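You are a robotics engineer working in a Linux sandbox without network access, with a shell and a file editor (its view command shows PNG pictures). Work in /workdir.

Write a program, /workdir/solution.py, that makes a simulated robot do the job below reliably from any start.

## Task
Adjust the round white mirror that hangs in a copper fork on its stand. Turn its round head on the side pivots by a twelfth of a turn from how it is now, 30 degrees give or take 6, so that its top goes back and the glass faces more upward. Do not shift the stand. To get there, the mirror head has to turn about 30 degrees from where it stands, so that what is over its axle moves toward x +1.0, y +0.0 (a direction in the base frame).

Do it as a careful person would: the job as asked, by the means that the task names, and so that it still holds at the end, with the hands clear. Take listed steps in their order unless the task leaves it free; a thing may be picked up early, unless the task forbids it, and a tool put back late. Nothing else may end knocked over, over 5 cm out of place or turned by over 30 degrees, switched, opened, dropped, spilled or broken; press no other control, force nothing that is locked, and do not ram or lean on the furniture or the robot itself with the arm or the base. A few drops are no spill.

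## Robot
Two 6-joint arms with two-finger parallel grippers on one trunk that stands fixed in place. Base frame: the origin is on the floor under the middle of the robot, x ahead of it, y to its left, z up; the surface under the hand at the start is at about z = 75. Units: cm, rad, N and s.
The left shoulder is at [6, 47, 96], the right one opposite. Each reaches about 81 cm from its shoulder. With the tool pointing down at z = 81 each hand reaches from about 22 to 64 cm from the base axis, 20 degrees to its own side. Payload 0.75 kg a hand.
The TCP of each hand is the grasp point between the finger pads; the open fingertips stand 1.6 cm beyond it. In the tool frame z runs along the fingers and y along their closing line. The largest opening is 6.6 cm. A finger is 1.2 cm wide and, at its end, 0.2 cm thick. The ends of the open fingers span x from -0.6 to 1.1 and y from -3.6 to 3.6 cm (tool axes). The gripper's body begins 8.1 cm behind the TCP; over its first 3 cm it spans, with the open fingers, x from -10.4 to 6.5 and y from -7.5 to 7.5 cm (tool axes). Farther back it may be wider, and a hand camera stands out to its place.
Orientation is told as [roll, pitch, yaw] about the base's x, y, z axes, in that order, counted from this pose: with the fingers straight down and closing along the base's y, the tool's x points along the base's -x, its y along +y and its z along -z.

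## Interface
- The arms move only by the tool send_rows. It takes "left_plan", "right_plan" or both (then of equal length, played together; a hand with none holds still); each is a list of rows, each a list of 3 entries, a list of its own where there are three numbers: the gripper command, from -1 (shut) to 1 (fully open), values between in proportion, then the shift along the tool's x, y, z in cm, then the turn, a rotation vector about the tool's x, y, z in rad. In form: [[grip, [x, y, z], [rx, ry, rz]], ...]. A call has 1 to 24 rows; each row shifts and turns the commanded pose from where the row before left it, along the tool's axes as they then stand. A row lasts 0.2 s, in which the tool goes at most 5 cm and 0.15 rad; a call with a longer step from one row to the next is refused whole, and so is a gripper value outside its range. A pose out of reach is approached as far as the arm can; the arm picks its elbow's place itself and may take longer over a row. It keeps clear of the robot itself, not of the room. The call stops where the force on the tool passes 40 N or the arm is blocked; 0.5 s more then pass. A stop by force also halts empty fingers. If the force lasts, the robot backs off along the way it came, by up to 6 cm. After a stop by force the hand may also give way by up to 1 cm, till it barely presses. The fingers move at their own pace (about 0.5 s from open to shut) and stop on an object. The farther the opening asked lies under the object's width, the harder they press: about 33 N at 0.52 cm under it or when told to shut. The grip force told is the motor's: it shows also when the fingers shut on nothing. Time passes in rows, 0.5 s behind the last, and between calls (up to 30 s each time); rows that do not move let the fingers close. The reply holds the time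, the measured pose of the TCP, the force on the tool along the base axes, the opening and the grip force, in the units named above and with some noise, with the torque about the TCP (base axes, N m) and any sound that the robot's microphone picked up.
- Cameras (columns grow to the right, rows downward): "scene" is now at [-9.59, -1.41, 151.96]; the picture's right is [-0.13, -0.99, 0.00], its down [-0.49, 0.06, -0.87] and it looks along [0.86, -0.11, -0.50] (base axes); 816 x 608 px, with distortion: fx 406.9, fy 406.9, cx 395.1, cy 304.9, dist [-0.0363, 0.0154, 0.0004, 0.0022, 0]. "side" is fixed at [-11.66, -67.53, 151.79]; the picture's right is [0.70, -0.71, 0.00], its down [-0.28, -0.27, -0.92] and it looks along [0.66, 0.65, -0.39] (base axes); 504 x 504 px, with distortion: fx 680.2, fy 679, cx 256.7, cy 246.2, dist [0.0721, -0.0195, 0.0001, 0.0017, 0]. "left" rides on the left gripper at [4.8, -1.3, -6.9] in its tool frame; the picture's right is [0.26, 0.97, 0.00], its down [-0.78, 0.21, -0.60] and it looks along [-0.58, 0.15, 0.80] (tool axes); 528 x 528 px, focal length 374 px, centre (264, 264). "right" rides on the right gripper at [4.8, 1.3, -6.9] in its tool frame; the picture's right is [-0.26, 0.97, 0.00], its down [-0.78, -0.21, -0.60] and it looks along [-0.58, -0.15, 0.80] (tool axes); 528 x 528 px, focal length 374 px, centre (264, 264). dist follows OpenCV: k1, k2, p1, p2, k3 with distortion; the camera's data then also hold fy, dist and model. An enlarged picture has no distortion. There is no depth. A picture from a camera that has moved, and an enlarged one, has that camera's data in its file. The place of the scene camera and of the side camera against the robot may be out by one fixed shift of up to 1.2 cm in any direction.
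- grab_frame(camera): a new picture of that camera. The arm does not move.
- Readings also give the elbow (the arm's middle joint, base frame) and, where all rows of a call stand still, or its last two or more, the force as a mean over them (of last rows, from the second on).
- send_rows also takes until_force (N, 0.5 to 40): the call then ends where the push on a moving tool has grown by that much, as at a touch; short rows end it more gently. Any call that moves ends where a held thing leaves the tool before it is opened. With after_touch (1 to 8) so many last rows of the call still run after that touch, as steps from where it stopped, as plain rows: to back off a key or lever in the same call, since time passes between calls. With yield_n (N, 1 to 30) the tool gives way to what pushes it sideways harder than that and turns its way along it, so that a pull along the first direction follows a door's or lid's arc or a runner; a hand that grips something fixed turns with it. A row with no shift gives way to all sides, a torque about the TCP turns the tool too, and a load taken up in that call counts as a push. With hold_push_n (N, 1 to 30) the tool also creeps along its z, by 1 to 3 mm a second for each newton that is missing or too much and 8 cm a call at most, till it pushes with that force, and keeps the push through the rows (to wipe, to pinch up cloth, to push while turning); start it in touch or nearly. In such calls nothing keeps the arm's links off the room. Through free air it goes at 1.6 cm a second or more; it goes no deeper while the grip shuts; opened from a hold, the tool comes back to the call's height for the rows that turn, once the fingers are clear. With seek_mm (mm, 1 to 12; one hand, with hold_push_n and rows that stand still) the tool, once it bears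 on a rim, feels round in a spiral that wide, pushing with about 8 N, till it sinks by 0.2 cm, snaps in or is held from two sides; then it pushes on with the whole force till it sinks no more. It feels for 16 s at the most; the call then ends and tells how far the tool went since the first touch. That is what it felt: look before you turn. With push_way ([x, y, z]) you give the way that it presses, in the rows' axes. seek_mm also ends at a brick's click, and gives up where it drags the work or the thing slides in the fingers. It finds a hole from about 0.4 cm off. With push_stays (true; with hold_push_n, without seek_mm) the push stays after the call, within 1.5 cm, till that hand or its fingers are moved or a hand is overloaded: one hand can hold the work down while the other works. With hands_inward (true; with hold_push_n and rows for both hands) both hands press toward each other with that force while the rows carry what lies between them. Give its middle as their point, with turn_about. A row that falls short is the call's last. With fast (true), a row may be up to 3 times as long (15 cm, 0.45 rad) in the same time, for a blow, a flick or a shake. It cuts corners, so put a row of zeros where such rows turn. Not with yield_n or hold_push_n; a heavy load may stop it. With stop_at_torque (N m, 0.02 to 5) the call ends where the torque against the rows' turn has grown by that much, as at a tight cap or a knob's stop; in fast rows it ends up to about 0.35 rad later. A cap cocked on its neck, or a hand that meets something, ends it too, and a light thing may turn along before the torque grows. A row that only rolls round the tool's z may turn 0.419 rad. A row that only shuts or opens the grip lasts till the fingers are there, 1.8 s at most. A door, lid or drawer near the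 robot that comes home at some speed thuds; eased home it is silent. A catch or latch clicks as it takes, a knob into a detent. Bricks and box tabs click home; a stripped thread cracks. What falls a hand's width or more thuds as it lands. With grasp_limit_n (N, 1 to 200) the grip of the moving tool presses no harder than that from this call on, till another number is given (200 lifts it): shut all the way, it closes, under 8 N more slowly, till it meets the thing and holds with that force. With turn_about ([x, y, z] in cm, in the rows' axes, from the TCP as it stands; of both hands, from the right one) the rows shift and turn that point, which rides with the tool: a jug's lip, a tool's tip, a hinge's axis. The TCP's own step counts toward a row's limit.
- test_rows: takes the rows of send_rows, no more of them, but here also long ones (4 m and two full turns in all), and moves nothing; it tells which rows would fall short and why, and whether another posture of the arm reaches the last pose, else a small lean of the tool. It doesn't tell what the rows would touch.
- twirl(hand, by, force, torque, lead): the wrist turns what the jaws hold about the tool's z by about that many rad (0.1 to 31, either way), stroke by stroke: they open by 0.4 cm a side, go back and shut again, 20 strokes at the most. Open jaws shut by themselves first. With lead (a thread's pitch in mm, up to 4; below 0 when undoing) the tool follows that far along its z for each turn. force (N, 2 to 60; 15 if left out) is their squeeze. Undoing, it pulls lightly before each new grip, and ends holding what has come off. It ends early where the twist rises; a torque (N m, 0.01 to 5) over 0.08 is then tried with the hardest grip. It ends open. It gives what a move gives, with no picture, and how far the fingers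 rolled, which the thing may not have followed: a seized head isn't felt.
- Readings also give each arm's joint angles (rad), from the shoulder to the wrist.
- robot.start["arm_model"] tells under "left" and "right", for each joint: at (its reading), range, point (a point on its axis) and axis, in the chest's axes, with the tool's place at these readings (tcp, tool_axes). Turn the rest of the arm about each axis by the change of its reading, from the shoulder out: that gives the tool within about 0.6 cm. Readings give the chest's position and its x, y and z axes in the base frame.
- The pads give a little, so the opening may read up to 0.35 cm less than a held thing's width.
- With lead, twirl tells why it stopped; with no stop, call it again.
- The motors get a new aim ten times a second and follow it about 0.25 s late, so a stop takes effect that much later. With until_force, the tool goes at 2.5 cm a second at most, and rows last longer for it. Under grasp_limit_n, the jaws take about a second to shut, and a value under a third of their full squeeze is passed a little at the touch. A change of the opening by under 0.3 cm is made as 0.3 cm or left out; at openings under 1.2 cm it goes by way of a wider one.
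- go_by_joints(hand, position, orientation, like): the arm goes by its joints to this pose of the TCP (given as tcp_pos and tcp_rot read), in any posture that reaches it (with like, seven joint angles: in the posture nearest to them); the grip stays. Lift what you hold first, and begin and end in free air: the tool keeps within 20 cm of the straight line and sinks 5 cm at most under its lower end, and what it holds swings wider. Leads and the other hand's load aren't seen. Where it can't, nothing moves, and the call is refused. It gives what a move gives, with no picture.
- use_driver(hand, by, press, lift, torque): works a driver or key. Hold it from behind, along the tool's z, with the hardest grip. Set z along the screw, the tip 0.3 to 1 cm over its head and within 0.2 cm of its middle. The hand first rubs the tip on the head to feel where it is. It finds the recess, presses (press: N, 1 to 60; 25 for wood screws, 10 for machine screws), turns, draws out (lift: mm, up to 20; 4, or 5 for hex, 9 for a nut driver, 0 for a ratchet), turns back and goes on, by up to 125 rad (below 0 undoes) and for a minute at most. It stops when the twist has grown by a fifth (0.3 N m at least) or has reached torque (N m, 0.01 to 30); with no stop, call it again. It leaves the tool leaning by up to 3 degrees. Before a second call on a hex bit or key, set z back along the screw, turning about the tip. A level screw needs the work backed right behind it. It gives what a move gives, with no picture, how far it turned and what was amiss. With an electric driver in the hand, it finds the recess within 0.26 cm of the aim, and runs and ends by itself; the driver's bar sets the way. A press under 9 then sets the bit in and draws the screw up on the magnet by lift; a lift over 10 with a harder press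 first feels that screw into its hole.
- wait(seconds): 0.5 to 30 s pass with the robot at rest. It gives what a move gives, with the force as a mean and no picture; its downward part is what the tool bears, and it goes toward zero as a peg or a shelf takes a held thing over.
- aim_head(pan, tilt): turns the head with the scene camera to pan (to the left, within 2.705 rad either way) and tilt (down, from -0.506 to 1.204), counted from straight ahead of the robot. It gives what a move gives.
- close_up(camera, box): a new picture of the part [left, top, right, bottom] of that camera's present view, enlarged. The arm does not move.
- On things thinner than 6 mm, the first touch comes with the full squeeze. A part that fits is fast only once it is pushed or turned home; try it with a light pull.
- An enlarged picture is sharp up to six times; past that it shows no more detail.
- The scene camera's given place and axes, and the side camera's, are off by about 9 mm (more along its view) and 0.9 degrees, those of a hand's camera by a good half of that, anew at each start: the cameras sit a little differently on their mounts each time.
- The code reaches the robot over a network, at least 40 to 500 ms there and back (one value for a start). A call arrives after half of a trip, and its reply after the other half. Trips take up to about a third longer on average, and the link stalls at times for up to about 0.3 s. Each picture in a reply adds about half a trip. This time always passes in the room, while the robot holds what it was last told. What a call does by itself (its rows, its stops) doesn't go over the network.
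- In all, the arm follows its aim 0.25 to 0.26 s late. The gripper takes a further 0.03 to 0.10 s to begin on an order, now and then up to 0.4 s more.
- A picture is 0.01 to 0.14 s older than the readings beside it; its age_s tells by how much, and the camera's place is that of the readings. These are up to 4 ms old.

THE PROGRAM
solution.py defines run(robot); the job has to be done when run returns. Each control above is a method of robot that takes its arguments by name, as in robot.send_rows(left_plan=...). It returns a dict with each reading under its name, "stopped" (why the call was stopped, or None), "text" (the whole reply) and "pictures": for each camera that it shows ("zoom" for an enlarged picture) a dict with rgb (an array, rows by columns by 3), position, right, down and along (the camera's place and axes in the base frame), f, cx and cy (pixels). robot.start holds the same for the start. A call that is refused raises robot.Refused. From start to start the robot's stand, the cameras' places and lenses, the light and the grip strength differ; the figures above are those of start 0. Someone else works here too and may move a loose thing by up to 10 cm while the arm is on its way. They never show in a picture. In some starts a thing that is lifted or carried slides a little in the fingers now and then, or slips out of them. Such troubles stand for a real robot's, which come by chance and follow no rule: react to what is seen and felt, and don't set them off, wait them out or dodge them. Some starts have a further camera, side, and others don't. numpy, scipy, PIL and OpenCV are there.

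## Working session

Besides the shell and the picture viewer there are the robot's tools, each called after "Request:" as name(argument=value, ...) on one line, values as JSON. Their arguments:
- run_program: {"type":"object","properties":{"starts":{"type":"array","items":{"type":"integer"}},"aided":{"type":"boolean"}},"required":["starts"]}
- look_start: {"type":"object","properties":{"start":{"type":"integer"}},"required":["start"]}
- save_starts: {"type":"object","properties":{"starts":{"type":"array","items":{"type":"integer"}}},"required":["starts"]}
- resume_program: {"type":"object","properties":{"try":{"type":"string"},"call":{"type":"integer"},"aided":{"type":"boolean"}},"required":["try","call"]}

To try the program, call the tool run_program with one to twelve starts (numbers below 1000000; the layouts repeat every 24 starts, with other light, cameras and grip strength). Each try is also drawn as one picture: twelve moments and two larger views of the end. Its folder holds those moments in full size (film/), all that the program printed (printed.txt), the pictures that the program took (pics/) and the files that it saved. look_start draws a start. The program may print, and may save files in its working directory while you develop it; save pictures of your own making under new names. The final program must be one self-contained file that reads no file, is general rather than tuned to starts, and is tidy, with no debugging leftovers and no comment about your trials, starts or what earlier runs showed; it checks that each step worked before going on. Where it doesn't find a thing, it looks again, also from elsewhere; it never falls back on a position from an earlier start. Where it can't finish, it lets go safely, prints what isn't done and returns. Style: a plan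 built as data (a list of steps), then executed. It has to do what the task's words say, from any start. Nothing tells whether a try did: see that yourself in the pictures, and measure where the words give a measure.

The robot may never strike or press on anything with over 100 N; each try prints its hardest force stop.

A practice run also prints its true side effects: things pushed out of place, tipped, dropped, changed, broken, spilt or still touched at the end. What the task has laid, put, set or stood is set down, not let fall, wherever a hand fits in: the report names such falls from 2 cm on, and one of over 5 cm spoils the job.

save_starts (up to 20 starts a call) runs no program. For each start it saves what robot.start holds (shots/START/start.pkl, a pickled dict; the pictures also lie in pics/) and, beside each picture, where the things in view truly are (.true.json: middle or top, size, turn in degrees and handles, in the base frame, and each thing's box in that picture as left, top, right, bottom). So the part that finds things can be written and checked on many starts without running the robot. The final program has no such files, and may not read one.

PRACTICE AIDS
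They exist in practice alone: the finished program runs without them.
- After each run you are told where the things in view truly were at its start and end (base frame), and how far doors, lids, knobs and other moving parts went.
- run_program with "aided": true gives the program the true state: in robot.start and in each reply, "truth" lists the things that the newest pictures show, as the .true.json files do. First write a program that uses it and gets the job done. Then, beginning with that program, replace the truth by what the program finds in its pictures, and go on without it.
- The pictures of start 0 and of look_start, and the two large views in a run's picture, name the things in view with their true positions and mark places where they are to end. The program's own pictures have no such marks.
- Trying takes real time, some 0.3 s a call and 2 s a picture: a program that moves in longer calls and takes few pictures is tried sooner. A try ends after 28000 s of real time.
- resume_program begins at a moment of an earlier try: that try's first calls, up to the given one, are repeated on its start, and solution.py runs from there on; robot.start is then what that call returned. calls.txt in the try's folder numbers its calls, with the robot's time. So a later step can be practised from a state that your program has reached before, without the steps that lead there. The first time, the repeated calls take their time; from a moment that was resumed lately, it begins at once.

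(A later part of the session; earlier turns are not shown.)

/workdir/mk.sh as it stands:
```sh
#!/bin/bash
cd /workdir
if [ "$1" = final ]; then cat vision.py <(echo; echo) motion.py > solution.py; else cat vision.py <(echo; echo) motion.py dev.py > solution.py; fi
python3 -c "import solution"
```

View /workdir/runs/019_start48/film.png

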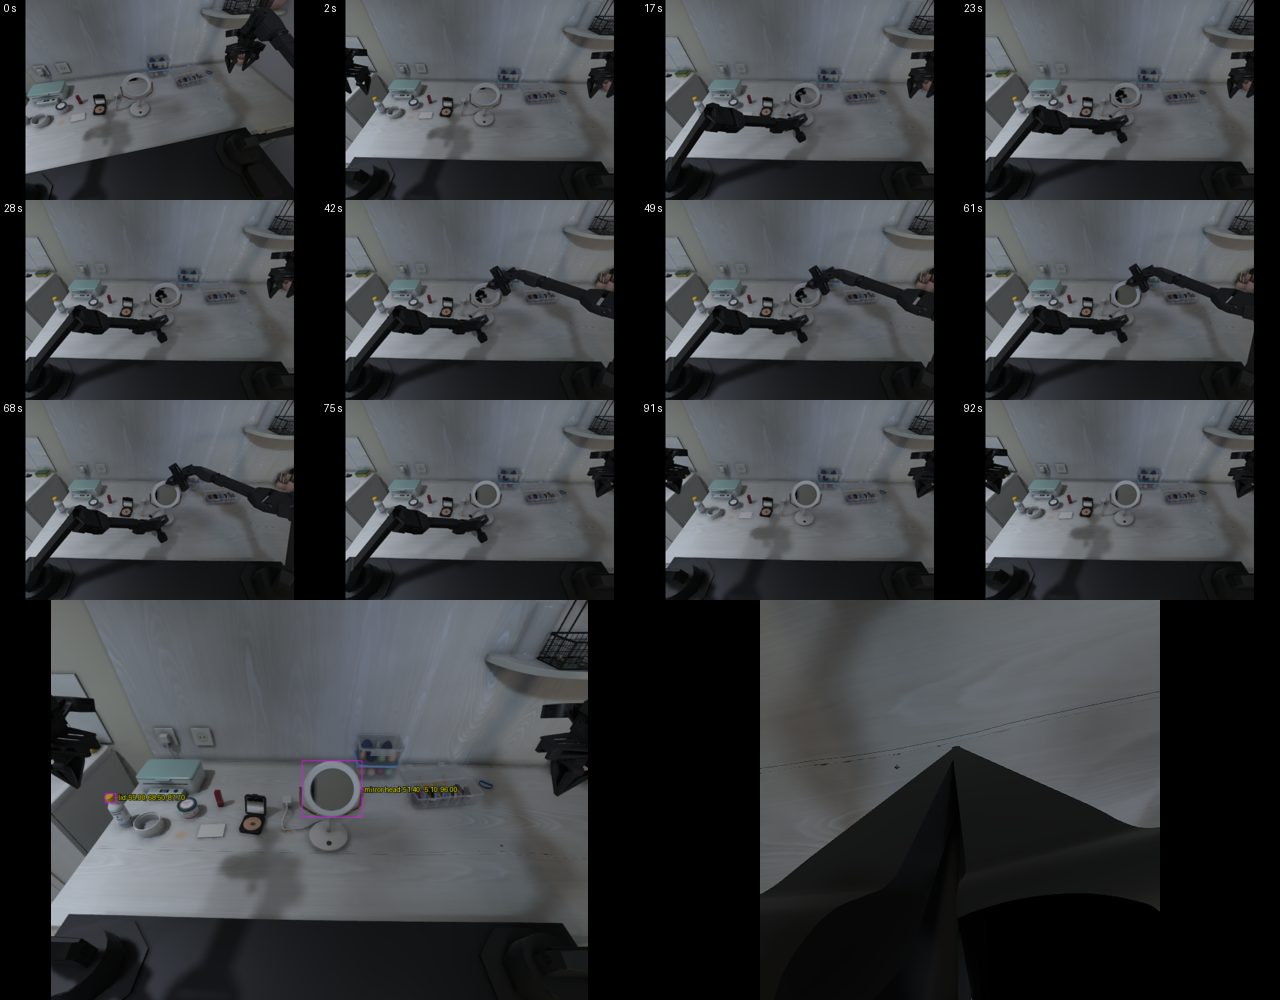

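Request:
run_program(starts=[1203,4567,9840,23451,77777,120006,250013,333339,480004,612345,800019,987654])

```text
start 1203: the program ran to its end; ended at 87 s after 54 calls; force stops 0; side effects: none; picture: runs/020_start1203/film.png
truly, at the start (base frame, cm): mirror head middle [51.2, -5.0, 96.0], turned to 0.0 degrees (shut 0.0, open 50.0); lid middle [55.0, 68.5, 87.7], turned -78.0 degrees
truly, at the end (base frame, cm): mirror head middle [51.3, -5.0, 96.0], turned to 30.4 degrees (shut 0.0, open 50.0); lid middle [55.0, 68.5, 87.7], turned -78.0 degrees
truly, parts that move: mirror head turns from 0 (shut) to 50 (open) degrees: 0 at the start, 0 to 30.4 on the way, 30.4 at the end; powder compact lid turns from 0 (shut) to 125 (open) degrees: 110 at the start, 110 to 110 on the way, 110 at the end; mirror light button slides from 0 (shut) to 2 (open) mm: -0 at the start, -0 to -0 on the way, -0 at the end; locking flap turns from 0 (shut) to 100 (open) degrees: -0 at the start, -0 to -0 on the way, -0 at the end
Done: the head has turned back by 31.1 degrees, and the stand is 0.1 cm from where it was.

start 4567: the program ran to its end; ended at 100 s after 55 calls; force stops 0; side effects: none; picture: runs/020_start4567/film.png
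truly, at the start (base frame, cm): mirror head middle [46.2, -10.0, 96.0], turned to 0.0 degrees (shut 0.0, open 50.0); lid middle [50.0, 63.5, 87.7], turned -78.0 degrees; rinsing dish middle [47.5, 53.0, 77.3], turned -90.0 degrees; micellar water bottle middle [50.0, 63.5, 81.6], turned -78.0 degrees; lid middle [55.5, 41.5, 79.8], turned -70.0 degrees
truly, at the end (base frame, cm): mirror head middle [46.3, -10.0, 96.0], turned to 29.6 degrees (shut 0.0, open 50.0); lid middle [50.0, 63.5, 87.7], turned -78.0 degrees; rinsing dish middle [47.5, 53.0, 77.3], turned -90.0 degrees; micellar water bottle middle [50.0, 63.5, 81.6], turned -78.0 degrees; lid middle [55.5, 41.5, 79.8], turned -70.0 degrees
truly, parts that move: mirror head turns from 0 (shut) to 50 (open) degrees: 0 at the start, 0 to 29.6 on the way, 29.6 at the end; powder compact lid turns from 0 (shut) to 125 (open) degrees: 110 at the start, 110 to 110 on the way, 110 at the end; mirror light button slides from 0 (shut) to 2 (open) mm: -0 at the start, -0 to -0 on the way, -0 at the end; locking flap turns from 0 (shut) to 100 (open) degrees: -0 at the start, -0 to -0 on the way, -0 at the end
Done: the head has turned back by 30.1 degrees, and the stand is 0.0 cm from where it was.

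start 9840: the program ran to its end; ended at 89 s after 58 calls; force stops 0; side effects: none; picture: runs/020_start9840/film.png
truly, at the start (base frame, cm): mirror head middle [51.2, -5.0, 96.0], turned to 0.0 degrees (shut 0.0, open 50.0); lid middle [55.0, 68.5, 87.7], turned -78.0 degrees
truly, at the end (base frame, cm): mirror head middle [51.2, -5.0, 96.0], turned to 29.9 degrees (shut 0.0, open 50.0); lid middle [55.0, 68.5, 87.7], turned -78.0 degrees
truly, parts that move: mirror head turns from 0 (shut) to 50 (open) degrees: 0 at the start, 0 to 29.9 on the way, 29.9 at the end; powder compact lid turns from 0 (shut) to 125 (open) degrees: 110 at the start, 110 to 110 on the way, 110 at the end; mirror light button slides from 0 (shut) to 2 (open) mm: -0 at the start, -0 to -0 on the way, -0 at the end; locking flap turns from 0 (shut) to 100 (open) degrees: -0 at the start, -0 to -0 on the way, -0 at the end
Done: the head has turned back by 30.4 degrees, and the stand is 0.0 cm from where it was.

start 23451: the program ran to its end; ended at 178 s after 96 calls; force stops 1, the hardest at 40 N; side effects: none; picture: runs/020_start23451/film.png
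truly, at the start (base frame, cm): mirror head middle [51.2, -5.0, 96.0], turned to 0.0 degrees (shut 0.0, open 50.0); lid middle [55.0, 68.5, 87.7], turned -78.0 degrees
truly, at the end (base frame, cm): mirror head middle [51.2, -4.8, 96.0], turned to 0.2 degrees (shut 0.0, open 50.0); lid middle [55.0, 68.5, 87.7], turned -78.0 degrees
truly, parts that move: mirror head turns from 0 (shut) to 50 (open) degrees: 0 at the start, 0 to 0.2 on the way, 0.2 at the end; powder compact lid turns from 0 (shut) to 125 (open) degrees: 110 at the start, 110 to 110 on the way, 110 at the end; mirror light button slides from 0 (shut) to 2 (open) mm: -0 at the start, -0 to -0 on the way, -0 at the end; locking flap turns from 0 (shut) to 100 (open) degrees: -0 at the start, -0 to -0 on the way, -0 at the end
Could not hold the foot down: stopped in row 2 (left hand): the force on the tool passed its limit at 40 N (the readings are from after the stop); the commanded pose is now the measured one.
Could not push the head back: the stand gives way.
Could not bring the left fingertip over the foot: the left fingertip does not get to its place.
Could not bring the left fingertip over the foot: the left fingertip does not get to its place.
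Not done: the head has turned back by 0.4 degrees, and the stand is 0.3 cm from where it was.

start 77777: the program ran to its end; ended at 80 s after 54 calls; force stops 0; side effects: none; picture: runs/020_start77777/film.png
truly, at the start (base frame, cm): mirror head middle [46.2, -5.0, 96.0], turned to 0.0 degrees (shut 0.0, open 50.0); lid middle [50.0, 68.5, 87.7], turned -78.0 degrees; lid middle [55.5, 46.5, 79.8], turned -70.0 degrees; rinsing dish middle [47.5, 58.0, 77.3], turned -90.0 degrees
truly, at the end (base frame, cm): mirror head middle [46.4, -5.1, 96.0], turned to 29.8 degrees (shut 0.0, open 50.0); lid middle [50.0, 68.5, 87.7], turned -78.0 degrees; lid middle [55.5, 46.5, 79.8], turned -70.0 degrees; rinsing dish middle [47.5, 58.0, 77.3], turned -90.0 degrees
truly, parts that move: mirror head turns from 0 (shut) to 50 (open) degrees: 0 at the start, 0 to 29.8 on the way, 29.8 at the end; powder compact lid turns from 0 (shut) to 125 (open) degrees: 110 at the start, 110 to 110 on the way, 110 at the end; mirror light button slides from 0 (shut) to 2 (open) mm: -0 at the start, -0 to -0 on the way, -0 at the end; locking flap turns from 0 (shut) to 100 (open) degrees: -0 at the start, -0 to -0 on the way, -0 at the end
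Done: the head has turned back by 30.5 degrees, and the stand is 0.3 cm from where it was.

start 120006: the program ran to its end; ended at 92 s after 53 calls; force stops 0; side effects: none; picture: runs/020_start120006/film.png
truly, at the start (base frame, cm): mirror head middle [51.2, -5.0, 96.0], turned to 0.0 degrees (shut 0.0, open 50.0); lid middle [55.0, 68.5, 87.7], turned -78.0 degrees
truly, at the end (base frame, cm): mirror head middle [51.3, -5.1, 96.0], turned to 30.6 degrees (shut 0.0, open 50.0); lid middle [55.0, 68.5, 87.7], turned -78.0 degrees
truly, parts that move: mirror head turns from 0 (shut) to 50 (open) degrees: 0 at the start, 0 to 30.6 on the way, 30.6 at the end; powder compact lid turns from 0 (shut) to 125 (open) degrees: 110 at the start, 110 to 110 on the way, 110 at the end; mirror light button slides from 0 (shut) to 2 (open) mm: -0 at the start, -0 to -0 on the way, -0 at the end; locking flap turns from 0 (shut) to 100 (open) degrees: -0 at the start, -0 to -0 on the way, -0 at the end
Done: the head has turned back by 31.3 degrees, and the stand is 0.1 cm from where it was.

start 250013: the program ran to its end; ended at 98 s after 55 calls; force stops 0; side effects: none; picture: runs/020_start250013/film.png
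truly, at the start (base frame, cm): mirror head middle [46.2, -5.0, 96.0], turned to 0.0 degrees (shut 0.0, open 50.0); lid middle [50.0, 68.5, 87.7], turned -78.0 degrees; lid middle [55.5, 46.5, 79.8], turned -70.0 degrees; rinsing dish middle [47.5, 58.0, 77.3], turned -90.0 degrees
truly, at the end (base frame, cm): mirror head middle [46.6, -5.2, 96.0], turned to 31.4 degrees (shut 0.0, open 50.0); lid middle [50.0, 68.5, 87.7], turned -78.0 degrees; lid middle [55.5, 46.5, 79.8], turned -70.0 degrees; rinsing dish middle [47.5, 58.0, 77.3], turned -90.0 degrees
truly, parts that move: mirror head turns from 0 (shut) to 50 (open) degrees: 0 at the start, 0 to 31.4 on the way, 31.4 at the end; powder compact lid turns from 0 (shut) to 125 (open) degrees: 110 at the start, 110 to 110 on the way, 110 at the end; mirror light button slides from 0 (shut) to 2 (open) mm: -0 at the start, -0 to -0 on the way, -0 at the end; locking flap turns from 0 (shut) to 100 (open) degrees: -0 at the start, -0 to -0 on the way, -0 at the end
Done: the head has turned back by 32.1 degrees, and the stand is 0.4 cm from where it was.

start 333339: the program ran to its end; ended at 82 s after 57 calls; force stops 0; side effects: none; picture: runs/020_start333339/film.png
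truly, at the start (base frame, cm): mirror head middle [51.2, -5.0, 96.0], turned to 0.0 degrees (shut 0.0, open 50.0); lid middle [55.0, 68.5, 87.7], turned -78.0 degrees
truly, at the end (base frame, cm): mirror head middle [51.3, -5.0, 96.0], turned to 31.2 degrees (shut 0.0, open 50.0); lid middle [55.0, 68.5, 87.7], turned -78.0 degrees
truly, parts that move: mirror head turns from 0 (shut) to 50 (open) degrees: 0 at the start, 0 to 31.2 on the way, 31.2 at the end; powder compact lid turns from 0 (shut) to 125 (open) degrees: 110 at the start, 110 to 110 on the way, 110 at the end; mirror light button slides from 0 (shut) to 2 (open) mm: -0 at the start, -0 to -0 on the way, -0 at the end; locking flap turns from 0 (shut) to 100 (open) degrees: -0 at the start, -0 to -0 on the way, -0 at the end
Done: the head has turned back by 31.7 degrees, and the stand is 0.1 cm from where it was.

start 480004: the program ran to its end; ended at 102 s after 57 calls; force stops 0; side effects: none; picture: runs/020_start480004/film.png
truly, at the start (base frame, cm): mirror head middle [46.2, -10.0, 96.0], turned to 0.0 degrees (shut 0.0, open 50.0); lid middle [50.0, 63.5, 87.7], turned -78.0 degrees; rinsing dish middle [47.5, 53.0, 77.3], turned -90.0 degrees; micellar water bottle middle [50.0, 63.5, 81.6], turned -78.0 degrees; lid middle [55.5, 41.5, 79.8], turned -70.0 degrees
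truly, at the end (base frame, cm): mirror head middle [46.4, -10.1, 96.0], turned to 30.9 degrees (shut 0.0, open 50.0); lid middle [50.0, 63.5, 87.7], turned -78.0 degrees; rinsing dish middle [47.5, 53.0, 77.3], turned -90.0 degrees; micellar water bottle middle [50.0, 63.5, 81.6], turned -78.0 degrees; lid middle [55.5, 41.5, 79.8], turned -70.0 degrees
truly, parts that move: mirror head turns from 0 (shut) to 50 (open) degrees: 0 at the start, 0 to 30.9 on the way, 30.9 at the end; powder compact lid turns from 0 (shut) to 125 (open) degrees: 110 at the start, 110 to 110 on the way, 110 at the end; mirror light button slides from 0 (shut) to 2 (open) mm: -0 at the start, -0 to -0 on the way, -0 at the end; locking flap turns from 0 (shut) to 100 (open) degrees: -0 at the start, -0 to -0 on the way, -0 at the end
Done: the head has turned back by 31.5 degrees, and the stand is 0.2 cm from where it was.

start 612345: the program ran to its end; ended at 89 s after 53 calls; force stops 0; side effects: none; picture: runs/020_start612345/film.png
truly, at the start (base frame, cm): mirror head middle [46.2, -10.0, 96.0], turned to 0.0 degrees (shut 0.0, open 50.0); lid middle [50.0, 63.5, 87.7], turned -78.0 degrees; rinsing dish middle [47.5, 53.0, 77.3], turned -90.0 degrees; micellar water bottle middle [50.0, 63.5, 81.6], turned -78.0 degrees; lid middle [55.5, 41.5, 79.8], turned -70.0 degrees
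truly, at the end (base frame, cm): mirror head middle [46.2, -10.0, 96.0], turned to 30.3 degrees (shut 0.0, open 50.0); lid middle [50.0, 63.5, 87.7], turned -78.0 degrees; rinsing dish middle [47.5, 53.0, 77.3], turned -90.0 degrees; micellar water bottle middle [50.0, 63.5, 81.6], turned -78.0 degrees; lid middle [55.5, 41.5, 79.8], turned -70.0 degrees
truly, parts that move: mirror head turns from 0 (shut) to 50 (open) degrees: 0 at the start, 0 to 30.3 on the way, 30.3 at the end; powder compact lid turns from 0 (shut) to 125 (open) degrees: 110 at the start, 110 to 110 on the way, 110 at the end; mirror light button slides from 0 (shut) to 2 (open) mm: -0 at the start, -0 to -0 on the way, -0 at the end; locking flap turns from 0 (shut) to 100 (open) degrees: -0 at the start, -0 to -0 on the way, -0 at the end
Done: the head has turned back by 31.3 degrees, and the stand is 0.0 cm from where it was.

start 800019: the program ran to its end; ended at 137 s after 76 calls; force stops 1, the hardest at 40 N; side effects: none; picture: runs/020_start800019/film.png
truly, at the start (base frame, cm): mirror head middle [51.2, -5.0, 96.0], turned to 0.0 degrees (shut 0.0, open 50.0); lid middle [55.0, 68.5, 87.7], turned -78.0 degrees
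truly, at the end (base frame, cm): mirror head middle [51.2, -4.9, 96.0], turned to 29.7 degrees (shut 0.0, open 50.0); lid middle [55.0, 68.5, 87.7], turned -78.0 degrees
truly, parts that move: mirror head turns from 0 (shut) to 50 (open) degrees: 0 at the start, 0 to 29.7 on the way, 29.7 at the end; powder compact lid turns from 0 (shut) to 125 (open) degrees: 110 at the start, 110 to 110 on the way, 110 at the end; mirror light button slides from 0 (shut) to 2 (open) mm: -0 at the start, -0 to -0 on the way, -0 at the end; locking flap turns from 0 (shut) to 100 (open) degrees: -0 at the start, -0 to -0 on the way, -0 at the end
Could not hold the foot down: stopped in row 3 (left hand): the force on the tool passed its limit at 40 N (the readings are from after the stop); the commanded pose is now the measured one.
Done: the head has turned back by 30.1 degrees, and the stand is 0.1 cm from where it was.

start 987654: the program ran to its end; ended at 94 s after 58 calls; force stops 0; side effects: none; picture: runs/020_start987654/film.png
truly, at the start (base frame, cm): mirror head middle [51.2, -5.0, 96.0], turned to 0.0 degrees (shut 0.0, open 50.0); lid middle [55.0, 68.5, 87.7], turned -78.0 degrees
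truly, at the end (base frame, cm): mirror head middle [51.3, -5.0, 96.0], turned to 31.5 degrees (shut 0.0, open 50.0); lid middle [55.0, 68.5, 87.7], turned -78.0 degrees
truly, parts that move: mirror head turns from 0 (shut) to 50 (open) degrees: 0 at the start, 0 to 31.5 on the way, 31.5 at the end; powder compact lid turns from 0 (shut) to 125 (open) degrees: 110 at the start, 110 to 110 on the way, 110 at the end; mirror light button slides from 0 (shut) to 2 (open) mm: -0 at the start, -0 to -0 on the way, -0 at the end; locking flap turns from 0 (shut) to 100 (open) degrees: -0 at the start, -0 to -0 on the way, -0 at the end
Done: the head has turned back by 31.9 degrees, and the stand is 0.1 cm from where it was.
```

```bash
cd /workdir && cp solution.py solution_final_v1.py && ./mk.sh
```

```text
(no output)
```

Request:
run_program(starts=[23451,800019], aided=true)

```text
start 23451: the program ran to its end; ended at 86 s after 55 calls; force stops 0; side effects: none; picture: runs/021_start23451/film.png
truly, at the start (base frame, cm): mirror head middle [51.2, -5.0, 96.0], turned to 0.0 degrees (shut 0.0, open 50.0); lid middle [55.0, 68.5, 87.7], turned -78.0 degrees
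truly, at the end (base frame, cm): mirror head middle [51.3, -5.0, 96.0], turned to 29.3 degrees (shut 0.0, open 50.0); lid middle [55.0, 68.5, 87.7], turned -78.0 degrees
truly, parts that move: mirror head turns from 0 (shut) to 50 (open) degrees: 0 at the start, 0 to 29.3 on the way, 29.3 at the end; powder compact lid turns from 0 (shut) to 125 (open) degrees: 110 at the start, 110 to 110 on the way, 110 at the end; mirror light button slides from 0 (shut) to 2 (open) mm: -0 at the start, -0 to -0 on the way, -0 at the end; locking flap turns from 0 (shut) to 100 (open) degrees: -0 at the start, -0 to -0 on the way, -0 at the end
Done: the head has turned back by 29.7 degrees, and the stand is 0.0 cm from where it was.

start 800019: the program ran to its end; ended at 93 s after 55 calls; force stops 0; side effects: none; picture: runs/021_start800019/film.png
truly, at the start (base frame, cm): mirror head middle [51.2, -5.0, 96.0], turned to 0.0 degrees (shut 0.0, open 50.0); lid middle [55.0, 68.5, 87.7], turned -78.0 degrees
truly, at the end (base frame, cm): mirror head middle [51.4, -5.1, 96.0], turned to 29.7 degrees (shut 0.0, open 50.0); lid middle [55.0, 68.5, 87.7], turned -78.0 degrees
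truly, parts that move: mirror head turns from 0 (shut) to 50 (open) degrees: 0 at the start, 0 to 29.7 on the way, 29.7 at the end; powder compact lid turns from 0 (shut) to 125 (open) degrees: 110 at the start, 110 to 110 on the way, 110 at the end; mirror light button slides from 0 (shut) to 2 (open) mm: -0 at the start, -0 to -0 on the way, -0 at the end; locking flap turns from 0 (shut) to 100 (open) degrees: -0 at the start, -0 to -0 on the way, -0 at the end
Done: the head has turned back by 30.2 degrees, and the stand is 0.2 cm from where it was.
```

```bash
cd /workdir && ls && ls runs | tail -30 && ls runs/020_start23451 && cat runs/020_start23451/printed.txt && wc -l runs/020_start23451/calls.txt && cat motion.py
```

```text
S.pkl
S2.pkl
V.pkl
body.py
clear.py
clear2.py
clear3.py
dev.py
explib.py
geo0.py
k2.py
kin.py
mk.sh
motion.py
motion_v1.py
pics
runs
see.py
sheet.py
sheet2.py
sheet3.py
shots
solution.py
solution_final_v1.py
start0
stats.py
stiff.py
summ.py
t1.py
t10.py
t11.py
t2.py
t3.py
t4.py
t5.py
t6.py
t7.py
t8.py
t9.py
vision.py
017_start9
018_start0
018_start1
018_start2
019_start48
019_start49
019_start50
019_start51
019_start52
019_start53
019_start54
019_start55
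019_start56
019_start57
019_start58
019_start59
020_start120006
020_start1203
020_start23451
020_start250013
020_start333339
020_start4567
020_start480004
020_start612345
020_start77777
020_start800019
020_start9840
020_start987654
021_start23451
021_start800019
calls.txt
film
film.png
pics
printed.txt
solution.py
Could not hold the foot down: stopped in row 2 (left hand): the force on the tool passed its limit at 40 N (the readings are from after the stop); the commanded pose is now the measured one.
Could not push the head back: the stand gives way.
Could not bring the left fingertip over the foot: the left fingertip does not get to its place.
Could not bring the left fingertip over the foot: the left fingertip does not get to its place.
Not done: the head has turned back by 0.4 degrees, and the stand is 0.3 cm from where it was.
96 runs/020_start23451/calls.txt
# ---------------------------------------------------------------- the hands

POINTING_DOWN = np.diag([-1.0, 1, -1])
FINGERTIP = np.array([-0.3, 0, 1.6])   # where the shut fingers touch, in the tool frame
OPEN_CORNERS = np.array([[0.89, -3.35, 1.52], [0.89, 3.35, 1.52]])   # the corners nearest the hand's camera
JOINT_STIFFNESS = np.array([200, 210, np.inf, 210, 40, 60, 40]) * 100.0   # N cm / rad
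OPEN, SHUT = 1.0, -1.0


def tool_axes(heading, dip, roll):
    """The tool's axes for fingers that point along heading, dip below level, and are rolled (degrees)."""
    pointing = Rotation.from_euler("yz", [dip - 90, heading], degrees=True).as_matrix()
    return pointing @ POINTING_DOWN @ turn(np.radians(roll) * Z)


class Hand:
    """One arm, moved by its fingertip and guided by its own camera."""

    def __init__(self, robot, side, stance):
        self.robot, self.side, self.reading = robot, side, robot.start
        self.stance = stance            # the tool's axes at work, in the mirror's frame
        self.aim = self.pose()          # the commanded pose, which the soft arm trails
        self.home = self.aim
        self.partner = None
        self.grip = OPEN
        self.tip_offset = FINGERTIP
        self.mirror = None              # as this hand sees it; None while the hand is at home
        self.skew = np.eye(3)           # from the tool's true orientation to the one that is read
        self.unloaded = None            # the aim's lead and axes from before the fingertip bore on something
        (position, axes), picture = self.aim, robot.start["pictures"][side]
        self.camera = {**picture, "position": (picture["position"] - position) @ axes,
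                       **{name: picture[name] @ axes for name in ("right", "down", "along")}}   # in the tool frame
        self.brightest = brightness(picture)   # over all views; only the fingers stay dark in it

    def pose(self):
        axes = Rotation.from_euler("xyz", self.reading[self.side + "_tcp_rot"]).as_matrix() @ POINTING_DOWN
        return np.array(self.reading[self.side + "_tcp_pos"]), axes

    def force(self):
        return np.array(self.reading[self.side + "_force"])

    def tip(self):
        position, axes = self.pose()
        return position + axes @ self.tip_offset

    def aimed_tip(self):
        return self.aim[0] + self.aim[1] @ self.tip_offset

    def place(self):
        """The fingertip in the mirror's frame."""
        return self.mirror.local(self.tip())

    def move(self, tip, axes, row_length):
        """Aim the fingertip straight at a point while the tool turns evenly."""
        start, start_axes = self.aimed_tip(), self.aim[1]
        twist = rotvec(axes @ start_axes.T)
        count = int(max(np.linalg.norm(tip - start) / row_length, np.linalg.norm(twist) / 0.12)) + 1
        for shares in np.array_split(np.arange(1, count + 1) / count, -(-count // 24)):
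            (position, old), rows = self.aim, []
            for share in shares:
                new = turn(share * twist) @ start_axes
                target = start + share * (tip - start) - new @ self.tip_offset
                rows.append([self.grip, ((target - position) @ old).tolist(), rotvec(old.T @ new).tolist()])
                position, old = target, new
            self.reading = self.robot.send_rows(**{self.side + "_plan": rows})
            self.aim = position, old
            if self.reading["stopped"]:   # a stop sets both arms' commands to their measured poses
                self.partner.reading = self.reading
                self.aim, self.partner.aim = self.pose(), self.partner.pose()
                raise Trouble(self.reading["stopped"])

    def shift(self, by, row_length):
        """Shift the aim along the mirror's axes."""
        self.move(self.aimed_tip() + self.mirror.axes @ by, self.aim[1], row_length)

    def approach(self, place, row_length):
        """Go to a place in the mirror's frame, in the working stance."""
        self.move(self.mirror.point(place), self.skew @ self.mirror.axes @ self.stance, row_length)

    def settle(self, place, tolerance):
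        """Bring the fingertip to a place near by, making up for the way it trails."""
        for _ in range(4):
            self.shift(place - self.place(), 0.6)
            if np.linalg.norm(place - self.place()) < tolerance:
                return
        raise Trouble(f"the {self.side} fingertip does not get to its place")

    def give(self, force):
        """How far the aim has to lead the fingertip (shift, turn) for the soft joints to exert a force."""
        model = self.robot.start["arm_model"][self.side]
        angles = np.array(self.reading[self.side + "_joint angles"]) - model["at"]
        axes, origin, joints = np.eye(3), np.zeros(3), []
        for axis, point, angle in zip(np.array(model["axis"]), np.array(model["point"]), angles):
            joints.append((axes @ axis, origin + axes @ point))
            origin = origin + axes @ (point - turn(angle * axis) @ point)
            axes = axes @ turn(angle * axis)
        tip = origin + axes @ (model["tcp"] + self.tip_offset @ np.array(model["tool_axes"]))
        jacobian = np.array([np.r_[np.cross(axis, tip - point), axis] for axis, point in joints])
        lead = (jacobian[:, :3] @ force / JOINT_STIFFNESS) @ jacobian
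        return lead[:3], lead[3:]

    def begin_bearing(self):
        """Note how the aim leads the fingertip while it is still unloaded."""
        self.unloaded = self.aimed_tip() - self.tip(), self.aim[1]

    def bear(self, point, force, row_length):
        """Make the fingertip exert a force at a point."""
        (trail, axes), (shift, twist) = self.unloaded, self.give(force)
        self.move(point + trail + shift, turn(twist) @ axes, row_length)

    def end_bearing(self):
        if self.unloaded:
            self.bear(self.tip(), np.zeros(3), 0.5)
            self.unloaded = None

    def go_home(self):
        position, axes = self.home
        self.move(position + axes @ self.tip_offset, axes, 3)
        self.mirror = None

    def picture(self):
        return self.robot.grab_frame(camera=self.side)["pictures"][self.side]

    def find_fingertips(self, picture):
        """Measure where the open fingers are against the camera, which never sits quite the same."""
        self.brightest = np.maximum(self.brightest, brightness(picture))
        seen = []
        for inward in (1, -1):
            half = inward * (np.arange(self.brightest.shape[1]) - picture["cx"]) < 0
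            dark = (self.brightest < 0.5) & half
            count, labels, stats, _ = cv2.connectedComponentsWithStats(dark.astype(np.uint8))
            require(count > 1, f"the {self.side} fingers do not show in their camera")
            rows, columns = np.nonzero(labels == 1 + stats[1:, cv2.CC_STAT_AREA].argmax())
            corner = np.argmax(0.7 * inward * columns - rows)
            seen.append(columns[corner] + 1j * rows[corner])
        solved = least_squares(lambda offset: (project(self.camera, OPEN_CORNERS + offset) - seen).view(float),
                               np.zeros(3))
        require(np.abs(solved.fun).max() < 5 and np.linalg.norm(solved.x) < 2.5,
                f"the {self.side} fingertips are not where they should show")
        self.tip_offset = FINGERTIP + solved.x

    def look(self, picture, shift, twist, tilt):
        """Correct the mirror's place; as far as the whole stand seems turned, the tool's orientation is misread."""
        found = fit(picture, self.mirror.turned(self.skew, self.tip()), shift, twist, tilt)
        require(found.agreement > 0.4 and found.score > 15, f"the {self.side} camera does not see the mirror")
        self.skew = found.mirror.axes @ self.mirror.axes.T
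        self.mirror = found.mirror.turned(self.skew.T, self.tip())

    def survey(self, mirror, views):
        """Find the fingers and the mirror from the first of the views (place looked at, distance) that shows them."""
        self.mirror, self.grip = mirror, OPEN
        for subject, distance in views:
            tip_from_subject = self.tip_offset - self.camera["position"] - distance * self.camera["along"]
            self.approach(subject + self.stance @ tip_from_subject, 3)
            picture = self.picture()
            try:
                self.find_fingertips(picture)
                return self.look(picture, 9, 0.06, 0.03)
            except Trouble as trouble:
                last_trouble = trouble
        raise last_trouble


# ---------------------------------------------------------------- the job

TABLE_HEIGHT = 75.0
SEARCH_VIEWS = [(0, 0.75), (0.45, 0.6), (-0.45, 0.6)]   # pan and tilt of the robot's head
WANTED_TURN, TURN_TOLERANCE = np.radians(30), np.radians(6)
ATTEMPTS = 4

# Stances and spots are in the mirror's frame. The holder presses beside the button, near the foot's
# front edge; the pusher bears on the white ring over the glass.
HOLD_STANCE, HOLD_SPOT = tool_axes(-20, 46, 135), np.array([-6.0, 2.5, FOOT_PROFILE[0][1]])
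PUSH_STANCE, PUSH_SPOT = tool_axes(50, 40, 90), np.array([-FACE, 0, 7.6])
HOLD_VIEWS = [([-2, 0, -15], 38), ([-6, 2, -13], 42)]
PUSH_VIEWS = [([0, 0, -4], 34), ([-1, -4, -2], 38)]
HOLD_FORCE, MOST_PUSH = 34.0, 26.0      # both leave room for the joints' friction under the 40 N stop
PUSH_STEP = 0.6
STAND_PLAY = 1.0


class Job:
    def __init__(self, robot):
        self.robot = robot
        self.holder, self.pusher = Hand(robot, "left", HOLD_STANCE), Hand(robot, "right", PUSH_STANCE)
        self.holder.partner, self.pusher.partner = self.pusher, self.holder
        self.view = None          # the scene camera's picture since the robot's head last turned
        self.mirror = None        # as the scene camera sees it
        self.untouched = None     # the mirror just before it was first held
        self.turned = None        # the head's turn, measured with the hands clear

    def aim_head(self, pan, tilt):
        self.robot.aim_head(pan=float(pan), tilt=float(tilt))
        self.view = self.robot.grab_frame(camera="scene")["pictures"]["scene"]

    def close_up(self, guess, shift, twist, tilt):
        """Measure the mirror in an enlarged picture of the scene camera; tells whether it was there."""
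        height, width = self.view["rgb"].shape[:2]
        middle = guess.point(MIDDLE)
        centre = project(self.view, middle)
        half = 17 * self.view["f"] / np.linalg.norm(middle - self.view["position"]) * (width / height + 1j)
        box = np.clip(np.array([centre - half, centre + half]).view(float), 0, [width, height] * 2)
        picture = self.robot.close_up(camera="scene", box=[int(edge) for edge in box])["pictures"]["zoom"]
        found = fit(picture, guess, shift, twist, tilt)
        seen = found.agreement > 0.4 and found.score > 80
        if seen:
            self.mirror = found.mirror
        return seen

    def watch(self):
        """Follow the mirror while the hands are at it, looking more widely if it is lost."""
        require(self.close_up(self.mirror, 1, 0.02, 0.08) or self.close_up(self.mirror, 2, 0.04, 0.3),
                "the scene camera has lost the mirror")

    def shift_since(self, before):
        """How far the pivots have moved over the table."""
        return np.linalg.norm(before.local(self.mirror.origin)[:2])

    def candidates(self):
        """Where the mirror was last seen, then the best place in each of several views."""
        yield self.mirror
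        for pan, tilt in SEARCH_VIEWS:
            self.aim_head(pan, tilt)
            yield sweep(self.view, TABLE_HEIGHT + PIVOT_HEIGHT)

    def find_mirror(self):
        for guess in filter(None, self.candidates()):
            ray = unit(guess.point(MIDDLE) - self.view["position"])
            if ray @ self.view["along"] < 0.97:
                self.aim_head(np.arctan2(ray[1], ray[0]), -np.arcsin(ray[2]))
            if self.close_up(guess, 4, 0.08, 0.4):
                return
        raise Trouble("it is in none of the views")

    def reach_foot(self):
        hand, forward = self.holder, HOLD_STANCE[:, 2]
        hand.survey(self.mirror, HOLD_VIEWS)
        hand.approach(HOLD_SPOT - 7 * forward + 2.5 * Z, 2.5)
        hand.look(hand.picture(), 3, 0.02, 0.01)
        self.watch()
        hand.grip = SHUT
        hand.approach(HOLD_SPOT - forward + 2 * Z, 1)
        before = self.mirror
        self.watch()
        require(self.shift_since(before) < 0.4, "the mirror has moved")
        self.untouched = self.untouched or self.mirror
        hand.settle(HOLD_SPOT + 0.7 * Z, 0.6)

    def hold_foot(self):
        """Touch down, then build up the force in steps."""
        hand = self.holder
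        hand.shift(HOLD_SPOT + [-0.1, 0.1, -0.4] - hand.place(), 0.3)
        hand.begin_bearing()
        point, press = hand.tip(), 0.0
        while hand.force()[2] < HOLD_FORCE - 1.5 and np.linalg.norm(hand.force()) < HOLD_FORCE + 2.5:
            press += np.clip(0.6 * (HOLD_FORCE - hand.force()[2]), 1, 7)
            require(press < HOLD_FORCE + 5, "the fingertip meets no resistance")
            hand.bear(point, -press * Z, 0.3)
            require(np.linalg.norm(hand.place() - HOLD_SPOT) < 1, "the fingertip does not rest on the foot")
        require(hand.force()[2] > 0.8 * HOLD_FORCE, "the fingertip does not press hard enough")
        self.watch()

    def reach_rim(self):
        hand = self.pusher

        def before_rim(gap):
            return turn(hand.mirror.angle * Y) @ (PUSH_SPOT - gap * X)

        hand.survey(self.mirror, PUSH_VIEWS)
        hand.approach(before_rim(5) + 2 * Z, 2)
        hand.look(hand.picture(), 3, 0.02, 0.02)
        hand.grip = SHUT
        hand.settle(before_rim(2), 1.2)
        hand.settle(before_rim(0.7), 0.6)

    def push_head(self):
        """Lead the fingertip along the rim's arc in short steps, measuring the head after each."""
        hand, held = self.pusher, self.mirror
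        radius, lift = np.linalg.norm(PUSH_SPOT), 0.0
        hand.begin_bearing()
        for _ in range(30):
            to_go = self.untouched.angle + WANTED_TURN - self.mirror.angle
            if to_go < np.radians(2):
                return
            x, _, z = hand.place()
            angle = np.arctan2(x, z) - np.arctan2(PUSH_SPOT[0], PUSH_SPOT[2])   # how far round the fingertip is
            require(angle < self.mirror.angle + 0.2, "the fingertip has slid off the rim")
            onward = hand.mirror.axes @ turn(angle * Y) @ X
            lead = (hand.aimed_tip() - hand.unloaded[0] - hand.tip()) @ onward + min(PUSH_STEP, radius * to_go)
            push = lead / (hand.give(onward)[0] @ onward)
            require(push < MOST_PUSH, "the head does not yield")
            lift = np.clip(lift + 0.6 * (radius - np.hypot(x, z)), -0.5, 2)   # keeps it from sliding down the face
            hand.bear(hand.mirror.point(turn(angle * Y) @ (PUSH_SPOT + lift * Z)), push * onward, 0.2)
            self.watch()
            require(self.shift_since(held) < 0.8 * STAND_PLAY, "the stand gives way")
        raise Trouble("the head does not get to its angle")

    def leave_rim(self):
        hand = self.pusher
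        if hand.mirror:
            hand.end_bearing()
            hand.shift(np.array([-3, -1, 4]), 1)
            hand.shift(np.array([-5, -8, 4]), 2)
            hand.go_home()

    def leave_foot(self):
        hand, forward = self.holder, HOLD_STANCE[:, 2]
        if hand.mirror:
            hand.end_bearing()
            for _ in range(5):   # straight up until it is clear, so as not to drag the stand
                height = (hand.place() - HOLD_SPOT)[2]
                if height > 0.8:
                    break
                hand.shift((1.5 - height) * Z, 0.5)
            hand.shift(-4 * forward + 1.5 * Z, 1)
            hand.shift(-12 * forward + 3 * Z, 3)
            hand.go_home()

    def measure_turn(self):
        self.turned = None
        if self.untouched:
            self.find_mirror()
            self.turned = self.mirror.angle - self.untouched.angle

    def worth_another_attempt(self):
        if self.turned is None or self.holder.mirror or self.pusher.mirror:
            return True
        return self.turned < WANTED_TURN - TURN_TOLERANCE / 2 and self.shift_since(self.untouched) < STAND_PLAY

    def report(self):
        if self.turned is None:
            return "Not done: no turn of the mirror's head could be measured."
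        shift = self.shift_since(self.untouched)
        done = abs(self.turned - WANTED_TURN) < TURN_TOLERANCE and shift < STAND_PLAY
        return (f"{'Done' if done else 'Not done'}: the head has turned back by {np.degrees(self.turned):.1f} "
                f"degrees, and the stand is {shift:.1f} cm from where it was.")


Step = namedtuple("Step", "name action even_after_trouble")

PLAN = [
    Step("find the mirror", Job.find_mirror, False),
    Step("bring the left fingertip over the foot", Job.reach_foot, False),
    Step("hold the foot down", Job.hold_foot, False),
    Step("bring the right fingertip before the rim", Job.reach_rim, False),
    Step("push the head back", Job.push_head, False),
    Step("take the right hand away", Job.leave_rim, True),
    Step("take the left hand away", Job.leave_foot, True),
    Step("measure the turn", Job.measure_turn, True),
]


def execute(plan, job):
    all_well = True
    for step in plan:
        if all_well or step.even_after_trouble:
            try:
                step.action(job)
            except (Trouble, job.robot.Refused) as trouble:
                print(f"Could not {step.name}: {trouble}.")
                all_well = False


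def run(robot):
    job = Job(robot)
    for _ in range(ATTEMPTS):
        execute(PLAN, job)
        if not job.worth_another_attempt():
            break
    print(job.report())
```

```bash
cd /workdir && cut -c1-260 runs/020_start23451/calls.txt | head -120; cat dev.py; cat mk.sh
```

```text
1 1.3 s aim_head
2 1.4 s grab_frame
3 2.4 s close_up
4 8.8 s send_rows
5 9.0 s grab_frame
6 12.4 s send_rows
7 12.6 s grab_frame
8 13.3 s close_up
9 15.8 s send_rows
10 15.9 s close_up
11 18.0 s send_rows
12 19.7 s send_rows
13 21.8 s send_rows
14 23.8 s send_rows
15 26.0 s send_rows
16 27.4 s send_rows
17 28.2 s send_rows
18 29.5 s send_rows
19 30.8 s send_rows
20 32.7 s send_rows
21 34.4 s send_rows
22 39.9 s send_rows
23 40.0 s close_up
24 41.5 s close_up
25 48.4 s send_rows
26 48.6 s grab_frame
27 52.0 s send_rows
28 52.1 s grab_frame
29 52.8 s close_up
30 55.3 s send_rows
31 55.5 s close_up
32 57.6 s send_rows
33 59.0 s send_rows
34 61.1 s send_rows
35 63.2 s send_rows
36 65.2 s send_rows
37 66.3 s send_rows
38 67.4 s send_rows
39 67.5 s close_up
40 72.4 s send_rows
41 72.5 s grab_frame
42 75.7 s send_rows
43 75.9 s grab_frame
44 78.2 s send_rows
45 79.5 s send_rows
46 81.0 s send_rows
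47 81.1 s close_up
48 83.2 s send_rows
49 83.4 s close_up
50 85.4 s send_rows
51 85.6 s close_up
52 87.7 s send_rows
53 87.8 s close_up
54 89.5 s send_rows
55 91.4 s send_rows
56 93.2 s send_rows
57 96.7 s send_rows
58 100.3 s send_rows
59 102.2 s send_rows
60 103.8 s send_rows
61 109.3 s send_rows
62 109.5 s close_up
63 111.0 s close_up
64 117.8 s send_rows
65 118.0 s grab_frame
66 121.5 s send_rows
67 121.7 s grab_frame
68 122.3 s close_up
69 124.8 s send_rows
70 125.0 s close_up
71 129.7 s send_rows
72 131.0 s send_rows
73 132.0 s send_rows
74 133.1 s send_rows
75 134.6 s send_rows
76 136.4 s send_rows
77 138.1 s send_rows
78 143.6 s send_rows
79 143.7 s close_up
80 145.2 s close_up
81 152.0 s send_rows
82 152.2 s grab_frame
83 155.7 s send_rows
84 155.8 s grab_frame
85 156.4 s close_up
86 158.9 s send_rows
87 159.1 s close_up
88 163.8 s send_rows
89 165.0 s send_rows
90 166.1 s send_rows
91 167.2 s send_rows
92 168.6 s send_rows
93 170.5 s send_rows
94 172.2 s send_rows
95 177.6 s send_rows
96 177.8 s close_up


# ======== development wrapper
import pickle, sys
np.set_printoptions(precision=2, suppress=True, linewidth=220)
_OUT=[]; _T={}; _D=[]
def _log(*a): _OUT.append(' '.join(str(x) for x in a))
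def _tru():
    o=''
    if 'mirror head' in _T: o+=f"TRUE {_T['mirror head']['now']} {_T['mirror head']['centre']}"
    if 'lighted mirror' in _T: o+=f" yaw {_T['lighted mirror']['yaw']+90} tilt {_T['lighted mirror']['tilt']}"
    return o
class _Robot:
    def __init__(s,r): s.r=r; s.start=r.start; s.Refused=r.Refused
    def __getattr__(s,n):
        f=getattr(s.r,n)
        def g(**k):
            r=f(**k); _T.update({t['name']:t for t in r.get('truth',[])}); _T['last']=r; return r
        return g
_move=Hand.move
def _m(s,*a,**k):
    try: _move(s,*a,**k)
    finally:
        o='left' if s.side=='right' else 'right'
        _log(s.side[0],sys._getframe(1).f_code.co_name[:6],sys._getframe(2).f_code.co_name[:7],s.reading['time'],'tip',s.place() if s.mirror else s.tip(),'lead',s.aimed_tip()-s.tip(),np.degrees(rotvec(s.aim[1]@s.pose()[1].T)).round(0),'F',s.force().round(0),*(['Fl',np.round(s.reading[o+'_force'])] if o=='left' else []),_tru(),s.reading['stopped'] or '')
Hand.move=_m
_bear=Hand.bear
def _b(s,p,f,r):
    _bear(s,p,f,r)
    if s.side=='right': _log(f'  force {np.linalg.norm(f):.1f} r {np.hypot(*s.place()[::2]):.2f}')
Hand.bear=_b
_fit=fit
def fit(*a):
    _D[:]=[_fit(*a)]; return _D[0]
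_look=Hand.look
def _l(s,*a,**k):
    try: _look(s,*a,**k)
    finally: f=_D[0]; _log('  LOOK',s.side,f'{f.score:.0f} {f.agreement:.2f} ang {np.degrees(f.mirror.angle):.1f} tip',s.place(),'skew',np.degrees(rotvec(s.skew)).round(1),'off',s.tip_offset-FINGERTIP)
Hand.look=_l
_cu=Job.close_up
def _c(s,*a,**k):
    r=_cu(s,*a,**k); f=_D[0]; _log(f'  ZOOM {f.score:.0f} {f.agreement:.2f} ang {np.degrees(f.mirror.angle):.1f}',f.mirror.origin,'rot',np.degrees(rotvec(f.mirror.axes)).round(1),'|',_tru()); return r
Job.close_up=_c
_run=run
def run(robot):
    import traceback
    try: _run(_Robot(robot))
    except Exception: _log(traceback.format_exc()); print(traceback.format_exc()[-300:])
    open('log.txt','w').write('\n'.join(_OUT)+'\n')
#!/bin/bash
cd /workdir
if [ "$1" = final ]; then cat vision.py <(echo; echo) motion.py > solution.py; else cat vision.py <(echo; echo) motion.py dev.py > solution.py; fi
python3 -c "import solution"
```

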